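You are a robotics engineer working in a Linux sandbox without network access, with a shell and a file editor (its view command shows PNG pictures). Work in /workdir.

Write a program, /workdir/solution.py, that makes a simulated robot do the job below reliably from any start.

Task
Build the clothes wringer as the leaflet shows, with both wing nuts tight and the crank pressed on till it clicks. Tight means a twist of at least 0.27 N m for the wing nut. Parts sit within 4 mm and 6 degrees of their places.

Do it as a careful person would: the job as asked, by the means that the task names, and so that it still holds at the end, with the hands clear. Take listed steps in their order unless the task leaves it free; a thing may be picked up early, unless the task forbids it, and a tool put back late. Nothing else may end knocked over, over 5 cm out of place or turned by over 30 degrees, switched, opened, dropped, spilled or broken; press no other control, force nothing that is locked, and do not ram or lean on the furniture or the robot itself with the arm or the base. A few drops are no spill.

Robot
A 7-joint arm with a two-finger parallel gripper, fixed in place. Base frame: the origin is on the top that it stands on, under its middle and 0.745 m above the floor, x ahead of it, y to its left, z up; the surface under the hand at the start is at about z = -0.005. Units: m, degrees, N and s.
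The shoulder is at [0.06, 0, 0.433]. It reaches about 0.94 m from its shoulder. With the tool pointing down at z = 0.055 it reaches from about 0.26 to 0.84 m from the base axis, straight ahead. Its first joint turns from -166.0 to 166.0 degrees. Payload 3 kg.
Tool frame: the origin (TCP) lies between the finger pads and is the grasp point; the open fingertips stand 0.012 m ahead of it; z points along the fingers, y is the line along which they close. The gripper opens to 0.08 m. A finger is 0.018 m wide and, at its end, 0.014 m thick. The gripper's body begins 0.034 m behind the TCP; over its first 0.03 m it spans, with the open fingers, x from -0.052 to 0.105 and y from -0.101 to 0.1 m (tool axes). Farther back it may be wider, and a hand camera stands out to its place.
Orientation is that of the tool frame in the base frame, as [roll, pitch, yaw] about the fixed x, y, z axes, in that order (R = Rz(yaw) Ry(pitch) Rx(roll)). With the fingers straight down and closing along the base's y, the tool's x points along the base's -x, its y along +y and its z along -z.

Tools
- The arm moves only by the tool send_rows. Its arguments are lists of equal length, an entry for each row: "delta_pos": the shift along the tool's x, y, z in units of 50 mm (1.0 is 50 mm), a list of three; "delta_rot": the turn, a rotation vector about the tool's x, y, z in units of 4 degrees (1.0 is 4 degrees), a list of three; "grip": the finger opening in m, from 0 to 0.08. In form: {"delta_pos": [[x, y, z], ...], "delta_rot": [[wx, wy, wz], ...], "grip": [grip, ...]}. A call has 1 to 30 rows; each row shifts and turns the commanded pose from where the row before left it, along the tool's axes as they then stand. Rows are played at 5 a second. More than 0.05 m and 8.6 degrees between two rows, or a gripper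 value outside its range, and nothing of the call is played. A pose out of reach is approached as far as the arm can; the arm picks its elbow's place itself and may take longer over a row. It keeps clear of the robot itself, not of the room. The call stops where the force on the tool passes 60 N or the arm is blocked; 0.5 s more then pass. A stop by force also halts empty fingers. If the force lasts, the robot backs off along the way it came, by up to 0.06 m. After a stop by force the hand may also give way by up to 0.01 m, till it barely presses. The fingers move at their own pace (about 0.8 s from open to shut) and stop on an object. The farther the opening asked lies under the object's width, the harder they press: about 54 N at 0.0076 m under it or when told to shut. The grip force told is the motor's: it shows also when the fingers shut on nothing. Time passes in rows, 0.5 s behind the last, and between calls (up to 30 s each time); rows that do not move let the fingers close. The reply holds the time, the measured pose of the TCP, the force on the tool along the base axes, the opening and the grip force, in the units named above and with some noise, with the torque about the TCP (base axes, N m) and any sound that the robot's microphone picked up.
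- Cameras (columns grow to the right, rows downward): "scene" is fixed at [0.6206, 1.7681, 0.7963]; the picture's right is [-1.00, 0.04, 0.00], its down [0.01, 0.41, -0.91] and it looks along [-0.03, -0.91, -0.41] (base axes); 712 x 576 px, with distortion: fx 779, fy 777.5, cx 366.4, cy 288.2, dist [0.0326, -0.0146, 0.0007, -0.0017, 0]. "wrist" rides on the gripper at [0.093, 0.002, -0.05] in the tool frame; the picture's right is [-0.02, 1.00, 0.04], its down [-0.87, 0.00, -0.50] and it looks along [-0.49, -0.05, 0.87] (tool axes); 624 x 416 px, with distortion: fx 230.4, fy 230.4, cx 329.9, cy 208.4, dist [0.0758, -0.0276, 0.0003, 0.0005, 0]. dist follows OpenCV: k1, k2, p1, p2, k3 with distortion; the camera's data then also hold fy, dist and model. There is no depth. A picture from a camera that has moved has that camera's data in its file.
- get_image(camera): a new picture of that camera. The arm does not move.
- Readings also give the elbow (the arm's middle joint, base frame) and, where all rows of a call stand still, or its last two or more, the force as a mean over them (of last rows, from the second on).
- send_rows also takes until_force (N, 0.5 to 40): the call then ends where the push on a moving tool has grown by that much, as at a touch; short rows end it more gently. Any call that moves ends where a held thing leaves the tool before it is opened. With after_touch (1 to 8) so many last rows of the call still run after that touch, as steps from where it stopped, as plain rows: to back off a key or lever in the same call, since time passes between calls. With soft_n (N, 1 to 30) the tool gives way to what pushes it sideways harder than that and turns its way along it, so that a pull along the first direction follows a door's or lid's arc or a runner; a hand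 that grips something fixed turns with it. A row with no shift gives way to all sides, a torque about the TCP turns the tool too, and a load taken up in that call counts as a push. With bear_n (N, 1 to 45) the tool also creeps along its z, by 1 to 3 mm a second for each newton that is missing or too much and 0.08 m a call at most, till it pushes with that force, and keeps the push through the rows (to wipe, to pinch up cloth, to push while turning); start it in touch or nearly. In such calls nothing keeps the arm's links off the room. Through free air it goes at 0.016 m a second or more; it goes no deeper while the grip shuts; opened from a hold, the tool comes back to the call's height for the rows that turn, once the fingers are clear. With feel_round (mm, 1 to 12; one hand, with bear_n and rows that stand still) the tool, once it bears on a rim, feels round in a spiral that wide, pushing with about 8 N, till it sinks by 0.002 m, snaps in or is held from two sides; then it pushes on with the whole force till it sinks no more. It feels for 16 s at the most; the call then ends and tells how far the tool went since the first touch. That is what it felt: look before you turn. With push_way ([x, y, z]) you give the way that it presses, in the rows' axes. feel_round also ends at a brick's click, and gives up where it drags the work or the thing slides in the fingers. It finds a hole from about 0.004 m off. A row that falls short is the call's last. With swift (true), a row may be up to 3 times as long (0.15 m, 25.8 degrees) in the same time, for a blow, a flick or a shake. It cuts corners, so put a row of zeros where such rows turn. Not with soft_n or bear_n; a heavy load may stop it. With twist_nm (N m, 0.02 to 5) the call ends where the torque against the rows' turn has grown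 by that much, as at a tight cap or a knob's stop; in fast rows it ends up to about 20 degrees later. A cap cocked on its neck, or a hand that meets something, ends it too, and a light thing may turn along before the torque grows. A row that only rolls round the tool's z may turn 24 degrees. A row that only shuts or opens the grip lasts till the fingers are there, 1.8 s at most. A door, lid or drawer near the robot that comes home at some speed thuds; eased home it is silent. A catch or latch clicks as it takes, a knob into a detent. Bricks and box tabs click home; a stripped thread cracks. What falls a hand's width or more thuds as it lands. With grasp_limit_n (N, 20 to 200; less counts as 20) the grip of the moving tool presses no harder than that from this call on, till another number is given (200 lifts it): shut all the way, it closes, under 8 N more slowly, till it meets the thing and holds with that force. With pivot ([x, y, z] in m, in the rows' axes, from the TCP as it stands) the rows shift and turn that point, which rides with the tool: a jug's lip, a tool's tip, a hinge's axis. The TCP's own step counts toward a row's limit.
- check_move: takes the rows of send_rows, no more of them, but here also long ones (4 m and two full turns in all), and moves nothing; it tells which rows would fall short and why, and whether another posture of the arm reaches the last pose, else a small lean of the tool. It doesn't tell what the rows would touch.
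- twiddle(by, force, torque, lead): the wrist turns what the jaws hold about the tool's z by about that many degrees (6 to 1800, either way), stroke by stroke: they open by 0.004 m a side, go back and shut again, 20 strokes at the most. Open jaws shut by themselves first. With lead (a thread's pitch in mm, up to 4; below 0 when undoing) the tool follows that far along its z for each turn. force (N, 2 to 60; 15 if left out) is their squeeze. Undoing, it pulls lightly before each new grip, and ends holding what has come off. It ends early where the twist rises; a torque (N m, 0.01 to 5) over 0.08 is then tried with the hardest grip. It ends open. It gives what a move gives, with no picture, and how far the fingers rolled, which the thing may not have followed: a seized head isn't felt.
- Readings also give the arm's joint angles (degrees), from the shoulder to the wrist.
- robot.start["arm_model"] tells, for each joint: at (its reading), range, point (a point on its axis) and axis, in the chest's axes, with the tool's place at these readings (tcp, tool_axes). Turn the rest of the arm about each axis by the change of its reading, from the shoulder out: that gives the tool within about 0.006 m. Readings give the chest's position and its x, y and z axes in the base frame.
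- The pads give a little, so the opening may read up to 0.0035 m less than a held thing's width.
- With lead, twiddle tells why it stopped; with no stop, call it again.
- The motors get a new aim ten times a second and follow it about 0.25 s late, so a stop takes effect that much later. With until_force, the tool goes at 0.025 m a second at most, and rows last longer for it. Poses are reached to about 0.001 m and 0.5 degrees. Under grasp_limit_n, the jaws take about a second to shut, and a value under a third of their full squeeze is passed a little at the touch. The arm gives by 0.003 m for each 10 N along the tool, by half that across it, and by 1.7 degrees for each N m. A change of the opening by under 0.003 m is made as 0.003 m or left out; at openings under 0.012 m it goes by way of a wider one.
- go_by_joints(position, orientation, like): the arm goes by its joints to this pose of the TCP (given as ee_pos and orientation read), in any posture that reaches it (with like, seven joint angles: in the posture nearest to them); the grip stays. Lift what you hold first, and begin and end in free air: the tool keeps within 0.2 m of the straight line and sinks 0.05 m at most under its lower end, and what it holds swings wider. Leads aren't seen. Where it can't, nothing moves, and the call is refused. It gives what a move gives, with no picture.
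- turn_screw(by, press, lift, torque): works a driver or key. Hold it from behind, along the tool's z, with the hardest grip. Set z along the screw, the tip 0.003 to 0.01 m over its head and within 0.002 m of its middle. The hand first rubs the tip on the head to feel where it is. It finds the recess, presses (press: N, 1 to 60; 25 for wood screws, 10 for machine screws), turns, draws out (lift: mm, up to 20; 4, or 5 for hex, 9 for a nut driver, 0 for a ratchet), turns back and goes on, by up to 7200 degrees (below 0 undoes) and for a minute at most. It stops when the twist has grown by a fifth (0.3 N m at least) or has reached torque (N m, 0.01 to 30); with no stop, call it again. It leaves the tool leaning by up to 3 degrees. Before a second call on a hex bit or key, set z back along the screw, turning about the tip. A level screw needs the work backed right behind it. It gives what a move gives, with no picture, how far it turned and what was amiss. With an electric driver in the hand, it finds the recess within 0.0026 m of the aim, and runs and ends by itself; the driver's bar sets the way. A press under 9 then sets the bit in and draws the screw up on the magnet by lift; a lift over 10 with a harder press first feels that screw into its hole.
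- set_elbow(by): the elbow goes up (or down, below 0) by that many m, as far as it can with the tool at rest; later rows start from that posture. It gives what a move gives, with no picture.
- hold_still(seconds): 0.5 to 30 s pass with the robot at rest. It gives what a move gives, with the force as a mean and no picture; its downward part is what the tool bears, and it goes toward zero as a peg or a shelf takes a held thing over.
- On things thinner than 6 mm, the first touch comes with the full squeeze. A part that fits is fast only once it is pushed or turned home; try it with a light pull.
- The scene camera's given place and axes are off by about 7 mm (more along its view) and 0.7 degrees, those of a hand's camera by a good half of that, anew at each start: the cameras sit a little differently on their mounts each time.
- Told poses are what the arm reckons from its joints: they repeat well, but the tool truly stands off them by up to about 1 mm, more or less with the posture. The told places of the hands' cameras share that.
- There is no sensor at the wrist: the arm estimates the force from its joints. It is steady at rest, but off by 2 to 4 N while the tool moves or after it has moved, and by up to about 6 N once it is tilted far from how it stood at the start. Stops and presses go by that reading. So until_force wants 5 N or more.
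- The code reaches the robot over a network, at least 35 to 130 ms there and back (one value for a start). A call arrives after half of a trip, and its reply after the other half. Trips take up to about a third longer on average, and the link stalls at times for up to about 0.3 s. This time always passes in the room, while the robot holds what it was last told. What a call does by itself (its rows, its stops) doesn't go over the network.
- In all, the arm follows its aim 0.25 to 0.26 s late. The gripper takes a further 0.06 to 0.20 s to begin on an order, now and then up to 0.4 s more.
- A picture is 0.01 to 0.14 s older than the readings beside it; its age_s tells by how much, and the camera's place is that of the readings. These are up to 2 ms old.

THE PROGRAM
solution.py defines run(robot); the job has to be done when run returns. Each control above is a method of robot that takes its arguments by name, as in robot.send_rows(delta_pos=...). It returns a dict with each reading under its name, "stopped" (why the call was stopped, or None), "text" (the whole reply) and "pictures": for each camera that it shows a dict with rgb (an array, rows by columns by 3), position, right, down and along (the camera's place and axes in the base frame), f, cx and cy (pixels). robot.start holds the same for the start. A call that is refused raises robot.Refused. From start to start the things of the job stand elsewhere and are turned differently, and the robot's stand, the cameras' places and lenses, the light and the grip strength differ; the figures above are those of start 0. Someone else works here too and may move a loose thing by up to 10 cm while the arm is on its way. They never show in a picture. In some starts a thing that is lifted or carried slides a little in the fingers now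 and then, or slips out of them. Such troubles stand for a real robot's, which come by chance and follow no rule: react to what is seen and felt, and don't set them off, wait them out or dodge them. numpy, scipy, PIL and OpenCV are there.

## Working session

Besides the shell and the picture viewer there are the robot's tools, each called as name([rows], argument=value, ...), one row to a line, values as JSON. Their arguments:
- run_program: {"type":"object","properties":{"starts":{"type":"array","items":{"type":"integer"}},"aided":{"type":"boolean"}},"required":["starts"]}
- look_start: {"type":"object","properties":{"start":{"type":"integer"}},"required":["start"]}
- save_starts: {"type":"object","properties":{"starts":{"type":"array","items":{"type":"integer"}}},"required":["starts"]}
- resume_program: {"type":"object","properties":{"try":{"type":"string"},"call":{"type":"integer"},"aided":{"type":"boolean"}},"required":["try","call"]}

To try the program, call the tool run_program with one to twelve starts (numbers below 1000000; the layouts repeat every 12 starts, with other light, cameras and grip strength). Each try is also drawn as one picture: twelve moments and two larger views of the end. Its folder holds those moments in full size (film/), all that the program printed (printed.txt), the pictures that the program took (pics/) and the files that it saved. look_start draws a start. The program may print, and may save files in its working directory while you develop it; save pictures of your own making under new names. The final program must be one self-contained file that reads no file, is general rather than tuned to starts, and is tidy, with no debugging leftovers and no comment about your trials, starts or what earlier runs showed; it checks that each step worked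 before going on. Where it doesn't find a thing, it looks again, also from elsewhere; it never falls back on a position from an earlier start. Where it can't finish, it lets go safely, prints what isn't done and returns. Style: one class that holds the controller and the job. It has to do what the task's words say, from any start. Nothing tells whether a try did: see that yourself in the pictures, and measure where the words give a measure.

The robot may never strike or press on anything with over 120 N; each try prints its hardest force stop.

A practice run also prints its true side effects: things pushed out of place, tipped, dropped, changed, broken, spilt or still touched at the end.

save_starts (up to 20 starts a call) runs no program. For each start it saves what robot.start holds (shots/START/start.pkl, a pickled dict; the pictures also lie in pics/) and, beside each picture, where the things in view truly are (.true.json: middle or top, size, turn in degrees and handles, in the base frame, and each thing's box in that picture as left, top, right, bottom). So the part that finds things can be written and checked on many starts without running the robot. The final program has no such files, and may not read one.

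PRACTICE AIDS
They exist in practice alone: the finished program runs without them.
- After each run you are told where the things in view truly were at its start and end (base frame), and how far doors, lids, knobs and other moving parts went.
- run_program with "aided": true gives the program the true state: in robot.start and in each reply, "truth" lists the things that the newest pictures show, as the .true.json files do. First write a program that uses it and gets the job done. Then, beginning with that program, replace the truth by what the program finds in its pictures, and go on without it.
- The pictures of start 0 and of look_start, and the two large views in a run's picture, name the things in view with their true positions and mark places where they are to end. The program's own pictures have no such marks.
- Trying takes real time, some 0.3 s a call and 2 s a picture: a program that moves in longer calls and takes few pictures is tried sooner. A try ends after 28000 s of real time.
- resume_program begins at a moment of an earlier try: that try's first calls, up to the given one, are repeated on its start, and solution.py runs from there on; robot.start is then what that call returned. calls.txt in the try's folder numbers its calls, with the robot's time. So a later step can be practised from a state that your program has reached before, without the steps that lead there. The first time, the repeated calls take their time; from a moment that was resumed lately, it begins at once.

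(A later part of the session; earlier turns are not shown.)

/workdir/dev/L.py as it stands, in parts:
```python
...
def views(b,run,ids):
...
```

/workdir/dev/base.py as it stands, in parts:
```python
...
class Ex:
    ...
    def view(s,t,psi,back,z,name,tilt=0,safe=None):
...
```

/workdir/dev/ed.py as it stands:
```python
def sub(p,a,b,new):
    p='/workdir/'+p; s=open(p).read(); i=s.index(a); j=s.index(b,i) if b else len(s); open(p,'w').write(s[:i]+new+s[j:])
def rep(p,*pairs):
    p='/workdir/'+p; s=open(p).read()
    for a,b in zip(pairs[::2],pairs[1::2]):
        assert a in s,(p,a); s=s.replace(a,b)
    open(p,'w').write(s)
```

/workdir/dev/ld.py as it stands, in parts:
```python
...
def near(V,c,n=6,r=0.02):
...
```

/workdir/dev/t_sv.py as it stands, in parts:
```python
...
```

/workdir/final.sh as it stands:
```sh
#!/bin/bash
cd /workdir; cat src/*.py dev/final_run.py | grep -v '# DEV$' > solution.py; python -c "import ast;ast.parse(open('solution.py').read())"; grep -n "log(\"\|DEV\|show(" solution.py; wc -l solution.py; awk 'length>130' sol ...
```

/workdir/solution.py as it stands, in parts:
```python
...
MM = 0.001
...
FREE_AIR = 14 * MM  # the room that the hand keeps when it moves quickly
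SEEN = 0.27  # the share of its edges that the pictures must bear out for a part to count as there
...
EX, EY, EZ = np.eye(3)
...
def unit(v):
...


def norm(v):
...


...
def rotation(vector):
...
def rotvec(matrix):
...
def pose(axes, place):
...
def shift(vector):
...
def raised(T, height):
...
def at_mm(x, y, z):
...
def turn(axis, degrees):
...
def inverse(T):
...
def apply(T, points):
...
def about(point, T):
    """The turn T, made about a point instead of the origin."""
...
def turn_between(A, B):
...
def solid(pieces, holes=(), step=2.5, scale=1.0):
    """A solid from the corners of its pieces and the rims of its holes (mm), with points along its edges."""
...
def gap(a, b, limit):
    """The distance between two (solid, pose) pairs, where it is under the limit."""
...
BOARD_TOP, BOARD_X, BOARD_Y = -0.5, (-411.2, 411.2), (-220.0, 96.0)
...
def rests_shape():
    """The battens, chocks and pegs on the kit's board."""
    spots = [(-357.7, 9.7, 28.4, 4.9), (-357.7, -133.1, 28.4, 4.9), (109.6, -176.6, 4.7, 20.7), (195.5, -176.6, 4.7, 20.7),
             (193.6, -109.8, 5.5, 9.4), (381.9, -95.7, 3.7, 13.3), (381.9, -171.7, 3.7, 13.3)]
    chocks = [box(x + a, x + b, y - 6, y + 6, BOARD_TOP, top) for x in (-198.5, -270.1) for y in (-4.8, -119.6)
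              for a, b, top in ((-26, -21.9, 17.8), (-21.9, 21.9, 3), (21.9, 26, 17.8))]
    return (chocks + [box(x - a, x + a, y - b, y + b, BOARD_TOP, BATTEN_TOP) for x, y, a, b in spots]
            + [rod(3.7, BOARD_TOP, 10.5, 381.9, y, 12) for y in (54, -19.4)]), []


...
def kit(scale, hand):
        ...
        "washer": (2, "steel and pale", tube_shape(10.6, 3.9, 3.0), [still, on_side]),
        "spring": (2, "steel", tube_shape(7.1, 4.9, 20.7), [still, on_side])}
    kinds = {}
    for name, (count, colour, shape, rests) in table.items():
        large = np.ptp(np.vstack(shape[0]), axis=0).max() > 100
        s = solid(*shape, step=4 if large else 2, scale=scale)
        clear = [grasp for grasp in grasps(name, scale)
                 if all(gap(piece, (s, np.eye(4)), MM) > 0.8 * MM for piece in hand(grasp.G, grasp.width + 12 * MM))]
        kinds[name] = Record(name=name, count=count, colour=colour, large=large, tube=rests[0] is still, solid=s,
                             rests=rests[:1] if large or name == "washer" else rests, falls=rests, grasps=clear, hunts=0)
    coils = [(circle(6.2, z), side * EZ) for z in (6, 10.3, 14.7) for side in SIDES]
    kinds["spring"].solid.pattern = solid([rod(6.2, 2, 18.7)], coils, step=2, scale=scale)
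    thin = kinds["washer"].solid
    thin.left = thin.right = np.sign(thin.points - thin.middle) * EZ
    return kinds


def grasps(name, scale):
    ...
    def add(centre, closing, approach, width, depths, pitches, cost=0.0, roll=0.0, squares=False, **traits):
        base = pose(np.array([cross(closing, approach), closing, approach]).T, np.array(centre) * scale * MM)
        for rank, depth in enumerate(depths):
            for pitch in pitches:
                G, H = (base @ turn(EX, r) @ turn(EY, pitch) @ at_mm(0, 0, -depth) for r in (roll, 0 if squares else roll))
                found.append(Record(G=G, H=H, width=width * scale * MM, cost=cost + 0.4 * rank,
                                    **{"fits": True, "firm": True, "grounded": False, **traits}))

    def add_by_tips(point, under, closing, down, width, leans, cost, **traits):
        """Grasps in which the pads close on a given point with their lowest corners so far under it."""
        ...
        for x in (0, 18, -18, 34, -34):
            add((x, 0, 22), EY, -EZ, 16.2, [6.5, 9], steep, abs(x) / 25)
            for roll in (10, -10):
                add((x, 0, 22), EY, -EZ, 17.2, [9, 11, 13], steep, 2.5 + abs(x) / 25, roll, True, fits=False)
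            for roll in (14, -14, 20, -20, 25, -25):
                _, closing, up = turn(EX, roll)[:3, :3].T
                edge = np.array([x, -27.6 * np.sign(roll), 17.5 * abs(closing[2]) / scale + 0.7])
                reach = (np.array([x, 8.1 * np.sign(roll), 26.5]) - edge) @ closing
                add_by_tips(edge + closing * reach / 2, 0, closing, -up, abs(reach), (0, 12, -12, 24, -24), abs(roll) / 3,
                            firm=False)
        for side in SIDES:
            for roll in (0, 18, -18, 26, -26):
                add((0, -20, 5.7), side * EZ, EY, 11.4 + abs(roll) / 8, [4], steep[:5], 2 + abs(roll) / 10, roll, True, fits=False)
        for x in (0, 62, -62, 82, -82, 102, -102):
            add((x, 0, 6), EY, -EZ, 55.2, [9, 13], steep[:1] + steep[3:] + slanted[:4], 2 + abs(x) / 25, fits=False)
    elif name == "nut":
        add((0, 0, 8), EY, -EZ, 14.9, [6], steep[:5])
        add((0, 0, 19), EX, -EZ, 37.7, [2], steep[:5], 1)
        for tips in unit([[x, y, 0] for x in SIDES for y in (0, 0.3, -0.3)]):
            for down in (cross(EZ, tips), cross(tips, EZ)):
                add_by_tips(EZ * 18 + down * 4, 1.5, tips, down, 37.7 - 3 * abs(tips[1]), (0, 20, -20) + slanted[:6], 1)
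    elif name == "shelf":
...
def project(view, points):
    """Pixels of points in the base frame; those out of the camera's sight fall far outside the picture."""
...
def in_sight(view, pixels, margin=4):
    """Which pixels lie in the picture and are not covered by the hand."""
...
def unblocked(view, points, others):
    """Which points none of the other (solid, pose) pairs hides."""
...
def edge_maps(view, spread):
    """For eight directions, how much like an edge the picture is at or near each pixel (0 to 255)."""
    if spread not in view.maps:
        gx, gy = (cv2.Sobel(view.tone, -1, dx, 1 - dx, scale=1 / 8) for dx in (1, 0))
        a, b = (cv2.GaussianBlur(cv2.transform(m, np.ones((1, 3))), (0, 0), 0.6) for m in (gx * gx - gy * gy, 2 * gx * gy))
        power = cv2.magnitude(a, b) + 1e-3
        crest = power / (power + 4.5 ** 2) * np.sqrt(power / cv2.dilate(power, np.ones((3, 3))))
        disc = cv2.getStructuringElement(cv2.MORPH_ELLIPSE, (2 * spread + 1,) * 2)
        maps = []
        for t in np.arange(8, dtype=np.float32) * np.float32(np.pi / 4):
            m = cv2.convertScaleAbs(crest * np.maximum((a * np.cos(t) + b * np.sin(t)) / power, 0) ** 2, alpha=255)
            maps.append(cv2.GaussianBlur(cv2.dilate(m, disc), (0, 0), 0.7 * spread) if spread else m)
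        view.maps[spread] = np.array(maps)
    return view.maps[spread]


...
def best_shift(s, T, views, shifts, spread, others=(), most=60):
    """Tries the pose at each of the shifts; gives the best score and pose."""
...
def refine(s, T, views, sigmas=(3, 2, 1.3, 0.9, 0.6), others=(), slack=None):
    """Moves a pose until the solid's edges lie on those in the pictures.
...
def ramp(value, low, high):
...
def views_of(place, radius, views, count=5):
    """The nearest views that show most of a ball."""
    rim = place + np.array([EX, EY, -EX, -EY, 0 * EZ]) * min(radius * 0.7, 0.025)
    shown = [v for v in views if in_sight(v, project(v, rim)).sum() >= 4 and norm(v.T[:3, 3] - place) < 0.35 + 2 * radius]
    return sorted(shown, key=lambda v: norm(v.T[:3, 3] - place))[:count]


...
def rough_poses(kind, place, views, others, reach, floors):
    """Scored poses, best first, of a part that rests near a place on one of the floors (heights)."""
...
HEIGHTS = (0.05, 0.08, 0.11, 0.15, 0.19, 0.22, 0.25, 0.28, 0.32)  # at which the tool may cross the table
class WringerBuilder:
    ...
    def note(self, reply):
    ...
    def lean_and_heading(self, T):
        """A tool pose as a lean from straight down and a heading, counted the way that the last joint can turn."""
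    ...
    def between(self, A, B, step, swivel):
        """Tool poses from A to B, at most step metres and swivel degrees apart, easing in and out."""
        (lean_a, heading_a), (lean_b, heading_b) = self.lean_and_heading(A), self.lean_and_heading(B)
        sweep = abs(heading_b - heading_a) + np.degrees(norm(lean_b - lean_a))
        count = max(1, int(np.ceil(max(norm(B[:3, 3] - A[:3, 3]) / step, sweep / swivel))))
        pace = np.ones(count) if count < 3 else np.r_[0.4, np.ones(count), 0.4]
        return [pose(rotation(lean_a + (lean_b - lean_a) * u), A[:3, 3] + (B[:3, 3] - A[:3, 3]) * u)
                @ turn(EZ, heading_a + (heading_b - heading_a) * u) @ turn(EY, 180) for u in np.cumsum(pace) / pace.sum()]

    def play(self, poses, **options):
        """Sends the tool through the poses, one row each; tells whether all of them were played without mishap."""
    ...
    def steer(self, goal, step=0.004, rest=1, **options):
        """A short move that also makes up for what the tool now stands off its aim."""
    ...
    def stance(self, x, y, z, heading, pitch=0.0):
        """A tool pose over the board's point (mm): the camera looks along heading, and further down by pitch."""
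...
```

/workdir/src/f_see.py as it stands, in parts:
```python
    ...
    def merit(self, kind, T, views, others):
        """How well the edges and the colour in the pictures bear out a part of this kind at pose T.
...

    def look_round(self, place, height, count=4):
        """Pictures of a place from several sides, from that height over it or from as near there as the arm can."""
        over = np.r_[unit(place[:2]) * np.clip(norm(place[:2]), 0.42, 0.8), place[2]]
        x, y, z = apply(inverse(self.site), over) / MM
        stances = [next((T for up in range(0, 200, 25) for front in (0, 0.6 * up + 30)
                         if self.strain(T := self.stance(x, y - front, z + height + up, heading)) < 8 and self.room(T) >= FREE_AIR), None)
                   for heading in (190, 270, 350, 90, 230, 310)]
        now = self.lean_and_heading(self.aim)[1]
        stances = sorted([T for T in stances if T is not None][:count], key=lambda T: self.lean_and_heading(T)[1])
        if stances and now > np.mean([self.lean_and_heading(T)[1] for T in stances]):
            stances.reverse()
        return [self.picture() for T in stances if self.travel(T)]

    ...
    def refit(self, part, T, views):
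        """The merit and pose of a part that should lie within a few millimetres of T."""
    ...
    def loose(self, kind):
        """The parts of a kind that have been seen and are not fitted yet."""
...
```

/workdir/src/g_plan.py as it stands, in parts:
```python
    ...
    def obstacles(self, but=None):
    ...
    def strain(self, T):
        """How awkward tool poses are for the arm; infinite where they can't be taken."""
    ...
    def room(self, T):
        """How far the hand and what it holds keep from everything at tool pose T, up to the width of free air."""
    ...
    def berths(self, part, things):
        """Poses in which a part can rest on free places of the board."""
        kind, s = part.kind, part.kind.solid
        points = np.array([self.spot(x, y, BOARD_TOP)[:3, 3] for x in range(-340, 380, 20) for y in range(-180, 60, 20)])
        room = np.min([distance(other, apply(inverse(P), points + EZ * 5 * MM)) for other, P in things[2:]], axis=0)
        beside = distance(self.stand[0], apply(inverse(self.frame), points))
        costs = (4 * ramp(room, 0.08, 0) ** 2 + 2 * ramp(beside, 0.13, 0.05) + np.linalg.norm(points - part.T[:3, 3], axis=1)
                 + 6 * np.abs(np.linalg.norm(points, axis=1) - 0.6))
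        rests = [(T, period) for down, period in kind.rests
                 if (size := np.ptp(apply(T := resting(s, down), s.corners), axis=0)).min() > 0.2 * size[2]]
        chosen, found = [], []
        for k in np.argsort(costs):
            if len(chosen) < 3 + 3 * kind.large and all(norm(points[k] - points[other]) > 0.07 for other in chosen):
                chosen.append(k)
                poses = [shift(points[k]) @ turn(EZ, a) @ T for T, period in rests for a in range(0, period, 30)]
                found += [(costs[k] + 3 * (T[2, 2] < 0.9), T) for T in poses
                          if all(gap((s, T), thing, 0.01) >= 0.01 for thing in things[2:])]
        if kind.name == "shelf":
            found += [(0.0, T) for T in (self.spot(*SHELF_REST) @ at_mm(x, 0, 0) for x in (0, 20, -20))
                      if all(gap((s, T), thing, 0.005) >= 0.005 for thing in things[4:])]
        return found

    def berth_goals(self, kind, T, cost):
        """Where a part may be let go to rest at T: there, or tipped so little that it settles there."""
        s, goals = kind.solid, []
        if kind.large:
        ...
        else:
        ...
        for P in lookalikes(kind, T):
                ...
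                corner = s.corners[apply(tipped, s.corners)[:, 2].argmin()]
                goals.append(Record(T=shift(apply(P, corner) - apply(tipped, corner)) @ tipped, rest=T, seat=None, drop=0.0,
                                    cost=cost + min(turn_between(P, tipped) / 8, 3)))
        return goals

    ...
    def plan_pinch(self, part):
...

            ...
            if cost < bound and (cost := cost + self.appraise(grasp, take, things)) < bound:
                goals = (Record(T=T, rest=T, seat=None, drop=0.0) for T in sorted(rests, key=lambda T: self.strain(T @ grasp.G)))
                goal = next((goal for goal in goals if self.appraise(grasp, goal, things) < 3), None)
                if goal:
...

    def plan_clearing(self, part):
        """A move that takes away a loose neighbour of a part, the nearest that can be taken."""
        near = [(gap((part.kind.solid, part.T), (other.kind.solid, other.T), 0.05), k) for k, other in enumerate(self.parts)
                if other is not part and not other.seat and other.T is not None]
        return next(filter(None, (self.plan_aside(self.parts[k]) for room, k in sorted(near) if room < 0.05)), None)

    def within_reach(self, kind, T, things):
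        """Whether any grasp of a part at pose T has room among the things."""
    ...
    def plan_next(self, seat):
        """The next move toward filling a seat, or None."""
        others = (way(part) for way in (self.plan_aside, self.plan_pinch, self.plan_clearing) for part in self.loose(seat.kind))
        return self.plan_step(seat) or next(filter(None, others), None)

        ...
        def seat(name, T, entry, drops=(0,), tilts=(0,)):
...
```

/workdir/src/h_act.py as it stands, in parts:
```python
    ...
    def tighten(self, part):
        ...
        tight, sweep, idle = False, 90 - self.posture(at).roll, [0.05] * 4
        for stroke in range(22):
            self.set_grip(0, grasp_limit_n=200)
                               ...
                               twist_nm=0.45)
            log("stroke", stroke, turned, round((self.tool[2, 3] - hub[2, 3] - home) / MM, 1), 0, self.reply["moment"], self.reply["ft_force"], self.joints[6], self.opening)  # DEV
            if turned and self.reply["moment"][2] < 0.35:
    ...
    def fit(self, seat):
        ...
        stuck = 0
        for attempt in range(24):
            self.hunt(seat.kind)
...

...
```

```bash
cd /workdir && cp -r src bak/src_044 && cat > dev/e2.py <<'E'
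import glob
N={
('b_s',29,2):'''    spots = [(-357.7, 9.7, 28.4, 4.9), (-357.7, -133.1, 28.4, 4.9), (109.6, -176.6, 4.7, 20.7),
             (195.5, -176.6, 4.7, 20.7), (193.6, -109.8, 5.5, 9.4), (381.9, -95.7, 3.7, 13.3),
             (381.9, -171.7, 3.7, 13.3)]''',
('b_t',28,2):'''        kinds[name] = Record(name=name, count=count, colour=colour, large=large, tube=rests[0] is still, solid=s,
                             rests=rests[:1] if large or name == "washer" else rests, falls=rests, grasps=clear,
                             hunts=0)''',
('b_t',49,1):'''                G, H = (base @ turn(EX, r) @ turn(EY, pitch) @ at_mm(0, 0, -depth)
                        for r in (roll, 0 if squares else roll))''',
('b_t',106,2):'''                add_by_tips(edge + closing * reach / 2, 0, closing, -up, abs(reach), (0, 12, -12, 24, -24),
                            abs(roll) / 3, firm=False)''',
('b_t',110,1):'''                add((0, -20, 5.7), side * EZ, EY, 11.4 + abs(roll) / 8, [4], steep[:5], 2 + abs(roll) / 10, roll, True,
                    fits=False)''',
('b_t',166,1):'''    ends = [T] if kind.name == "drive roller" else [T, T @ flip]
    return [P @ turn(EZ, a) for P in ends for a in (0, 10, -10, 20, -20)]''',
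('c_v',116,1):'''        a, b = (cv2.GaussianBlur(cv2.transform(m, np.ones((1, 3))), (0, 0), 0.6)
                for m in (gx * gx - gy * gy, 2 * gx * gy))''',
('d_f',38,1):'''    shown = [v for v in views
             if in_sight(v, project(v, rim)).sum() >= 4 and norm(v.T[:3, 3] - place) < 0.35 + 2 * radius]''',
('d_f',99,1):'''            new = all(norm(place - other) > 0.04 for other in places)
            if new and ray[2] < 0 and 0.3 < norm(place) < 0.85 and stats[k, 4] > 80:''',
('e_a',48,1):'''        gone = "left the tool" in (self.reply["stopped"] or "")
        if not gone and abs(self.opening - self.width) < min(4 * MM, self.width / 2):''',
('e_a',88,2):'''        return [pose(rotation(lean_a + (lean_b - lean_a) * u), A[:3, 3] + (B[:3, 3] - A[:3, 3]) * u)
                @ turn(EZ, heading_a + (heading_b - heading_a) * u) @ turn(EY, 180)
                for u in np.cumsum(pace) / pace.sum()]''',
('e_a',96,4):'''            shifts = [(row[:3, 3] / 0.05).round(7).tolist() for row in rows]
            turns = [(np.degrees(rotvec(row)) / 4).round(7).tolist() for row in rows]
            grips = [float(self.grip)] * len(rows)
            try:
                self.note(self.robot.send_rows(delta_pos=shifts, delta_rot=turns, grip=grips, **options))''',
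('e_a',105,1):'''            short = (self.reply["stopped"] or "out of reach" in self.reply["text"]
                     or norm((self.tool - self.aim)[:3, 3]) > 0.03)''',
('f_s',110,1):'''                nearness = np.minimum(0.22 / np.linalg.norm(points - view.T[:3, 3], axis=2), 1)
                weight = in_sight(view, pixels) * nearness ** 3''',
('f_s',159,1):'''        nearest = min(gap((s, T), thing, 0.01) for thing in self.fixed[:4] + others)
        afloat = abs(nearest) > (7 if kind.large else 4.5) * MM''',
('f_s',173,1):'''        floors = self.floors[0] + np.arange(7) * 4.7 * MM
        rough = [T for _, T in rough_poses(kind, place, views[:4], others, reach, floors)]''',
('f_s',185,1):'''        """Finds the missing parts of a kind anywhere on the table; places that have misled before count less."""''',
('f_s',187,1):'''            middle = apply(T, kind.solid.middle)
            return 0.15 * sum(other is kind and norm(middle - place) < 8 * MM for other, place in self.mirages)''',
('f_s',199,7):'''    def look_round(self, place, height, count=4):
        """Pictures of a place from several sides, from that height over it or from as near there as the arm can."""
        def lowest(heading):
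            options = (self.stance(x, y - front, z + height + up, heading)
                       for up in range(0, 200, 25) for front in (0, 0.6 * up + 30))
            return next((T for T in options if self.strain(T) < 8 and self.room(T) >= FREE_AIR), None)

        over = np.r_[unit(place[:2]) * np.clip(norm(place[:2]), 0.42, 0.8), place[2]]
        x, y, z = apply(inverse(self.site), over) / MM
        stances = [T for T in map(lowest, (190, 270, 350, 90, 230, 310)) if T is not None][:count]''',
('f_s',231,3):'''                points = apply(part.T, s.points[::3])
                plain = [view for view in views_of(middle, s.radius, views, 3)
                         if norm(view.T[:3, 3] - middle) < 0.2 + 3 * s.radius
                         and np.mean(in_sight(view, project(view, points))
                                     & unblocked(view, points, others + self.ground)) > 0.7]''',
('f_s',236,1):'''                if (plain and self.merit(part.kind, part.T, plain, others) < SEEN
                        and self.refit(part, part.T, plain)[0] < SEEN):''',
('f_s',242,1):'''        slack = (np.eye(3), (3, 3, 2, 4, 4, 6))
        freely = refine(kind.solid, T, views, (4, 3, 2, 1.3, 0.9, 0.6), others + self.ground, slack)''',
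('g_p',39,1):'''        things = self.obstacles(self.held) + [self.keep_out]
        return min(gap(piece, thing, FREE_AIR) for thing in things for piece in moving)''',
('g_p',51,1):'''                over = (raised(P, up) for up in np.arange(0.015, 0.21 - P[2, 3], 0.015))
                if room >= FREE_AIR and all(self.room(Q) > 6 * MM for Q in over):''',
('g_p',57,1):'''        ends = [[T] + [raised(T, z - T[2, 3]) for z in HEIGHTS if z > T[2, 3] + 0.01] for T in (start, end)]''',
('g_p',98,1):'''        points = np.array([self.spot(x, y, BOARD_TOP)[:3, 3]
                           for x in range(-340, 380, 20) for y in range(-180, 60, 20)])''',
('g_p',101,2):'''        costs = (4 * ramp(room, 0.08, 0) ** 2 + 2 * ramp(beside, 0.13, 0.05)
                 + np.linalg.norm(points - part.T[:3, 3], axis=1) + 6 * np.abs(np.linalg.norm(points, axis=1) - 0.6))''',
('g_p',123,1):'''            axes = [EY] if kind.tube else [EY, EX]
            tilts = [(axis, tilt) for tilt in ((8,) if s.half[2] > 0.02 else (9, 18)) for axis in axes]''',
('g_p',125,1):'''            goals += [Record(T=raised(P, up * MM), rest=T, seat=None, drop=up * MM, cost=cost + up) for up in (0, 3)]''',
('g_p',128,2):'''                goals.append(Record(T=shift(apply(P, corner) - apply(tipped, corner)) @ tipped, rest=T, seat=None,
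                                    drop=0.0, cost=cost + min(turn_between(P, tipped) / 8, 3)))''',
('g_p',149,2):'''        kind, grasps = part.kind, part.kind.grasps
        if self.held:
            grasps = [Record(G=inverse(self.hold), H=inverse(self.hold), width=self.opening, cost=0, fits=True)]''',
('g_p',160,1):'''                suited = [grasp.fits or not (place == end and goals[0].seat) for grasp in grasps]
                for k, g in np.argwhere((costs < np.inf) & suited):''',
('g_p',227,1):'''                goals = (Record(T=T, rest=T, seat=None, drop=0.0)
                         for T in sorted(rests, key=lambda T: self.strain(T @ grasp.G)))''',
('g_p',235,2):'''        near = [(gap((part.kind.solid, part.T), (other.kind.solid, other.T), 0.05), k)
                for k, other in enumerate(self.parts) if other is not part and not other.seat and other.T is not None]''',
('g_p',246,9):'''        def clear(way):
            return all(gap((s, shift(way * u + EZ * 3 * MM) @ part.T), thing, MM) > 0
                       for u in (0.3, 0.6, 1) for thing in things)

        def drawback(way):
            return abs(norm(middle + way) - 0.6) - self.within_reach(part.kind, shift(way) @ part.T, things)

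        s, things = part.kind.solid, self.obstacles(part)
        points, middle = apply(part.T, s.points), apply(part.T, s.middle)
        ways = (turn(EZ, a)[:3, 0] * length for length in (0.06, 0.03) for a in range(0, 360, 30))
        ways = sorted(filter(clear, ways), key=drawback)
        spots = (points + unit(middle - points) * 8 * MM)[::len(points) // 60 + 1]
        spots[:, 2] = [points[np.linalg.norm((points - spot)[:, :2], axis=1) < 0.02, 2].max() for spot in spots]
        tools = np.array([shift(spot + EZ * 9 * MM * np.sin(np.radians(abs(lean))))
                          @ turn(EZ, heading) @ turn(EY, 180 + lean) @ at_mm(0, 0, -12)
                          for spot in spots for heading in range(0, 360, 30) for lean in (0, 20, -20, 40, -40)])''',
('g_p',262,1):'''        others = (way(part) for way in (self.plan_aside, self.plan_pinch, self.plan_clearing)
                  for part in self.loose(seat.kind))''',
('h_a',34,1):'''        perched = len(under) and part.T[2, 3] > self.floors[2] - 2 * MM and abs(part.T[2, 2]) > 0.9
        if part.kind.name != "washer" or not perched:''',
('h_a',53,1):'''            pinched = not grasp.firm and self.opening > min(6 * MM, *part.kind.solid.half)
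            if pinched or abs(self.opening - grasp.width) < 4.5 * MM:''',
('h_a',81,5):'''            shifts = np.array([axes[:3, :3] @ [x, 0, z] for x in range(-aside, aside + 1) for z in range(down + 1)])
            starts = [view.tool @ about(3 * MM * EZ, turn(EY, a)) @ self.hold for a in (pitches if down else [0])]
            rough = sorted((best_shift(s, T, [view], shifts * MM, 2, others, 100) for T in starts), key=lambda f: -f[0])
            slack = (axes, (0.1, 0.1, slide, 0.3, 4 * slide, 0.3))
            fits = [refine(s, T, [view], (4, 3, 2, 1.3, 0.9, 0.6), others, slack)
                    for T in [was] + [T for _, T in rough[:4]]]''',
('h_a',106,1):'''        if goal.tilt:
            return MM / np.tan(np.radians(goal.tilt))
        return 3 * MM if goal.seat.kind.name == "spring" else 6 * MM''',
('h_a',109,1):'''        """Moves the tool against a direction to a pose, or till the held part is stopped; gives the way left."""''',
('h_a',111,1):'''            arrived = not self.held or self.steer(end, step=0.003, until_force=force)
            if arrived or (self.tool - end)[:3, 3] @ out < 3 * MM:''',
('h_a',116,1):'''        """Lowers the held part into its guides, trying to the sides if it meets their rim; tells whether it is in."""''',
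('h_a',201,1):'''        """Opens the fingers a little and draws them off; a tilted part gets a tap on its high edge, lest it wedge."""''',
('h_a',270,1):'''        lost_there = part.T is None and part.near is not None and norm(part.near[:2] - seat.T[:2, 3]) < 0.045
        if not lost_there or part.kind.name == "crank":''',
('h_a',345,2):'''            shares = np.arange(1, count + 1) / count
            turned = self.play([raised(self.aim, -sink * u) @ turn(EZ, sweep * u) for u in shares], twist_nm=0.45)''',
}
for (f,l,n),t in sorted(N.items(),reverse=True):
    p=glob.glob(f'/workdir/src/{f}*')[0]; L=open(p).read().split('\n'); L[l-1:l-1+n]=t.split('\n'); open(p,'w').write('\n'.join(L))
from ed import *
rep('src/f_see.py',"        stances = sorted([T for T in stances if T is not None][:count], key=lambda T: self.lean_and_heading(T)[1])\n","        stances.sort(key=lambda T: self.lean_and_heading(T)[1])\n")
rep('src/h_act.py',"for stroke in range(22)","for _ in range(22)",'log("stroke", stroke,','log("stroke", _,',"for attempt in range(24)","for _ in range(24)")
E
cd dev && python e2.py; cd ..; ./final.sh; awk 'length>120' solution.py; git diff --no-index --word-diff=plain -U0 bak/src_044 src | grep -v "^@@" | grep -o "\[-[^]]*\(\][^]]*\)*-\]" | wc -l; diff bak/src_044/f_see.py src/f_see.py | sed -n 22,75p; diff bak/src_044/g_plan.py src/g_plan.py | grep -A22 "^246"
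```

```text
2031 solution.py
0
0
---
>             middle = apply(T, kind.solid.middle)
>             return 0.15 * sum(other is kind and norm(middle - place) < 8 * MM for other, place in self.mirages)
200a205,209
>         def lowest(heading):
>             options = (self.stance(x, y - front, z + height + up, heading)
>                        for up in range(0, 200, 25) for front in (0, 0.6 * up + 30))
>             return next((T for T in options if self.strain(T) < 8 and self.room(T) >= FREE_AIR), None)
> 
203,205c212
<         stances = [next((T for up in range(0, 200, 25) for front in (0, 0.6 * up + 30)
<                          if self.strain(T := self.stance(x, y - front, z + height + up, heading)) < 8 and self.room(T) >= FREE_AIR), None)
<                    for heading in (190, 270, 350, 90, 230, 310)]
---
>         stances = [T for T in map(lowest, (190, 270, 350, 90, 230, 310)) if T is not None][:count]
207c214
<         stances = sorted([T for T in stances if T is not None][:count], key=lambda T: self.lean_and_heading(T)[1])
---
>         stances.sort(key=lambda T: self.lean_and_heading(T)[1])
231,233c238,242
<                 plain = [view for view in views_of(middle, s.radius, views, 3) if norm(view.T[:3, 3] - middle) < 0.2 + 3 * s.radius
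<                          and (in_sight(view, project(view, points := apply(part.T, s.points[::3])))
<                               & unblocked(view, points, others + self.ground)).mean() > 0.7]
---
>                 points = apply(part.T, s.points[::3])
>                 plain = [view for view in views_of(middle, s.radius, views, 3)
>                          if norm(view.T[:3, 3] - middle) < 0.2 + 3 * s.radius
>                          and np.mean(in_sight(view, project(view, points))
>                                      & unblocked(view, points, others + self.ground)) > 0.7]
236c245,246
<                 if plain and self.merit(part.kind, part.T, plain, others) < SEEN and self.refit(part, part.T, plain)[0] < SEEN:
---
>                 if (plain and self.merit(part.kind, part.T, plain, others) < SEEN
>                         and self.refit(part, part.T, plain)[0] < SEEN):
242c252,253
<         freely = refine(kind.solid, T, views, (4, 3, 2, 1.3, 0.9, 0.6), others + self.ground, (np.eye(3), (3, 3, 2, 4, 4, 6)))
---
>         slack = (np.eye(3), (3, 3, 2, 4, 4, 6))
>         freely = refine(kind.solid, T, views, (4, 3, 2, 1.3, 0.9, 0.6), others + self.ground, slack)bash: git: command not found
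```

```bash
cd /workdir && for f in b_shapes b_tkinds d_find e_arm g_plan h_act; do diff bak/src_044/$f.py src/$f.py | grep "^<" | cut -c1-70 | sed 's/  */ /g'; done; sed -n 92,112p src/e_arm.py | cut -c1-140; cd dev; timeout 500 python t_sv.py 042_start52 | tail -3
```

```text
< spots = [(-357.7, 9.7, 28.4, 4.9), (-357.7, -133.1, 28.4, 4.9), 
< (193.6, -109.8, 5.5, 9.4), (381.9, -95.7, 3.7, 13.3), (
< rests=rests[:1] if large or name == "wa
< G, H = (base @ turn(EX, r) @ turn(EY, pitch) @ at_mm
< add_by_tips(edge + closing * reach / 2, 0, closing, 
< firm=False)
< add((0, -20, 5.7), side * EZ, EY, 11.4 + abs(roll) /
< return [P @ turn(EZ, a) for P in [T, T @ flip][:1 if kind.name =
< shown = [v for v in views if in_sight(v, project(v, rim)).sum() 
< if ray[2] < 0 and 0.3 < norm(place) < 0.85 and stats[k, 
< if abs(self.opening - self.width) < min(4 * MM, self.width /
< @ turn(EZ, heading_a + (heading_b - heading_a) * u) 
< self.note(self.robot.send_rows(delta_pos=[(row[:3, 3
< delta_rot=[(np.degree
< grip=[float(self.grip
< short = self.reply["stopped"] or "out of reach" in self.
< return min(gap(piece, thing, FREE_AIR) for thing in self.obs
< if room >= FREE_AIR and all(self.room(raised(P, up))
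< ends = [[T] + [raised(T, height - T[2, 3]) for height in HEI
< points = np.array([self.spot(x, y, BOARD_TOP)[:3, 3] for x i
< costs = (4 * ramp(room, 0.08, 0) ** 2 + 2 * ramp(beside, 0.1
< + 6 * np.abs(np.linalg.norm(points, axis=1) - 0.6))
< tilts = [(axis, tilt) for tilt in ((8,) if s.half[2] > 0
< goals += [Record(T=raised(P, drop * MM), rest=T, seat=No
< goals.append(Record(T=shift(apply(P, corner) - apply
< cost=cost + min(turn_between(P, 
< kind = part.kind
< grasps = [Record(G=inverse(self.hold), H=inverse(self.hold),
< for k, g in np.argwhere((costs < np.inf) & [grasp.fi
< goals = (Record(T=T, rest=T, seat=None, drop=0.0) fo
< near = [(gap((part.kind.solid, part.T), (other.kind.solid, o
< if other is not part and not other.seat and other.T 
< ways = [way for way in (turn(EZ, a)[:3, 0] * length for leng
< if all(gap((s, shift(way * u + EZ * 3 * MM) @ part.T
< ways.sort(key=lambda way: abs(norm(middle + way) - 0.6) - se
< tools = np.array([shift(spot + EZ * 9 * MM * np.sin(np.radia
< @ at_mm(0, 0, -12) for spot in spots for h
< others = (way(part) for way in (self.plan_aside, self.plan_p
< if part.kind.name != "washer" or not len(under) or part.T[2,
< if abs(self.opening - grasp.width) < 4.5 * MM or not gra
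< shifts = np.array([[x, 0, z] for x in range(-aside, asid
< rough = sorted((best_shift(s, view.tool @ about(3 * MM *
< for pitch in (pitches if down else [0]))
< fits = [refine(s, T, [view], (4, 3, 2, 1.3, 0.9, 0.6), o
< return MM / np.tan(np.radians(goal.tilt)) if goal.tilt else 
< """Moves the tool against a direction to a pose, or till the
< if not self.held or self.steer(end, step=0.003, until_fo
< """Lowers the held part into its guides, trying to the sides
< """Opens the fingers a little and draws them off; a tilted p
< if part.T is not None or part.near is None or norm(part.near
< for stroke in range(22):
< turned = self.play([raised(self.aim, -sink * k / count) 
< twist_nm=0.45)
< log("stroke", stroke, turned, round((self.tool[2, 3] - h
< for attempt in range(24):

    def play(self, poses, **options):
        """Sends the tool through the poses, one row each; tells whether all of them were played without mishap."""
        for first in range(0, len(poses), 30):
            batch = [rounded(T) for T in poses[first:first + 30]]
            rows = [inverse(a) @ b for a, b in zip([rounded(self.aim)] + batch, batch)]
            shifts = [(row[:3, 3] / 0.05).round(7).tolist() for row in rows]
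            turns = [(np.degrees(rotvec(row)) / 4).round(7).tolist() for row in rows]
            grips = [float(self.grip)] * len(rows)
            try:
                self.note(self.robot.send_rows(delta_pos=shifts, delta_rot=turns, grip=grips, **options))
            except self.robot.Refused:
                log("Refused", traceback.format_exc()[-300:])  # DEV
                return False
            self.aim = batch[-1]
            log("  play", len(rows), options or "", "at", self.where(), "err", (self.tool[:3, 3] - self.aim[:3, 3]) / MM, round(turn_between
            short = (self.reply["stopped"] or "out of reach" in self.reply["text"]
                     or norm((self.tool - self.aim)[:3, 3]) > 0.03)
            log("SHORT", [l for l in self.reply["text"].splitlines() if "reach" in l]) if short and not self.reply["stopped"] else 0  # DEV
            if self.held and not self.grip_holds() or short:
                self.aim = self.tool
042_start52 77 [] pan:.94 top:.83/.45 bar:.86/.86 dri:.79 she:.92/.92 for:.83/.83/.31 gui:.98/.89/.36 cra:.64 nut:.75/.69 blo:.67/.65/.33 was:.86/.79/.79 spr:.74/.70/.51
```

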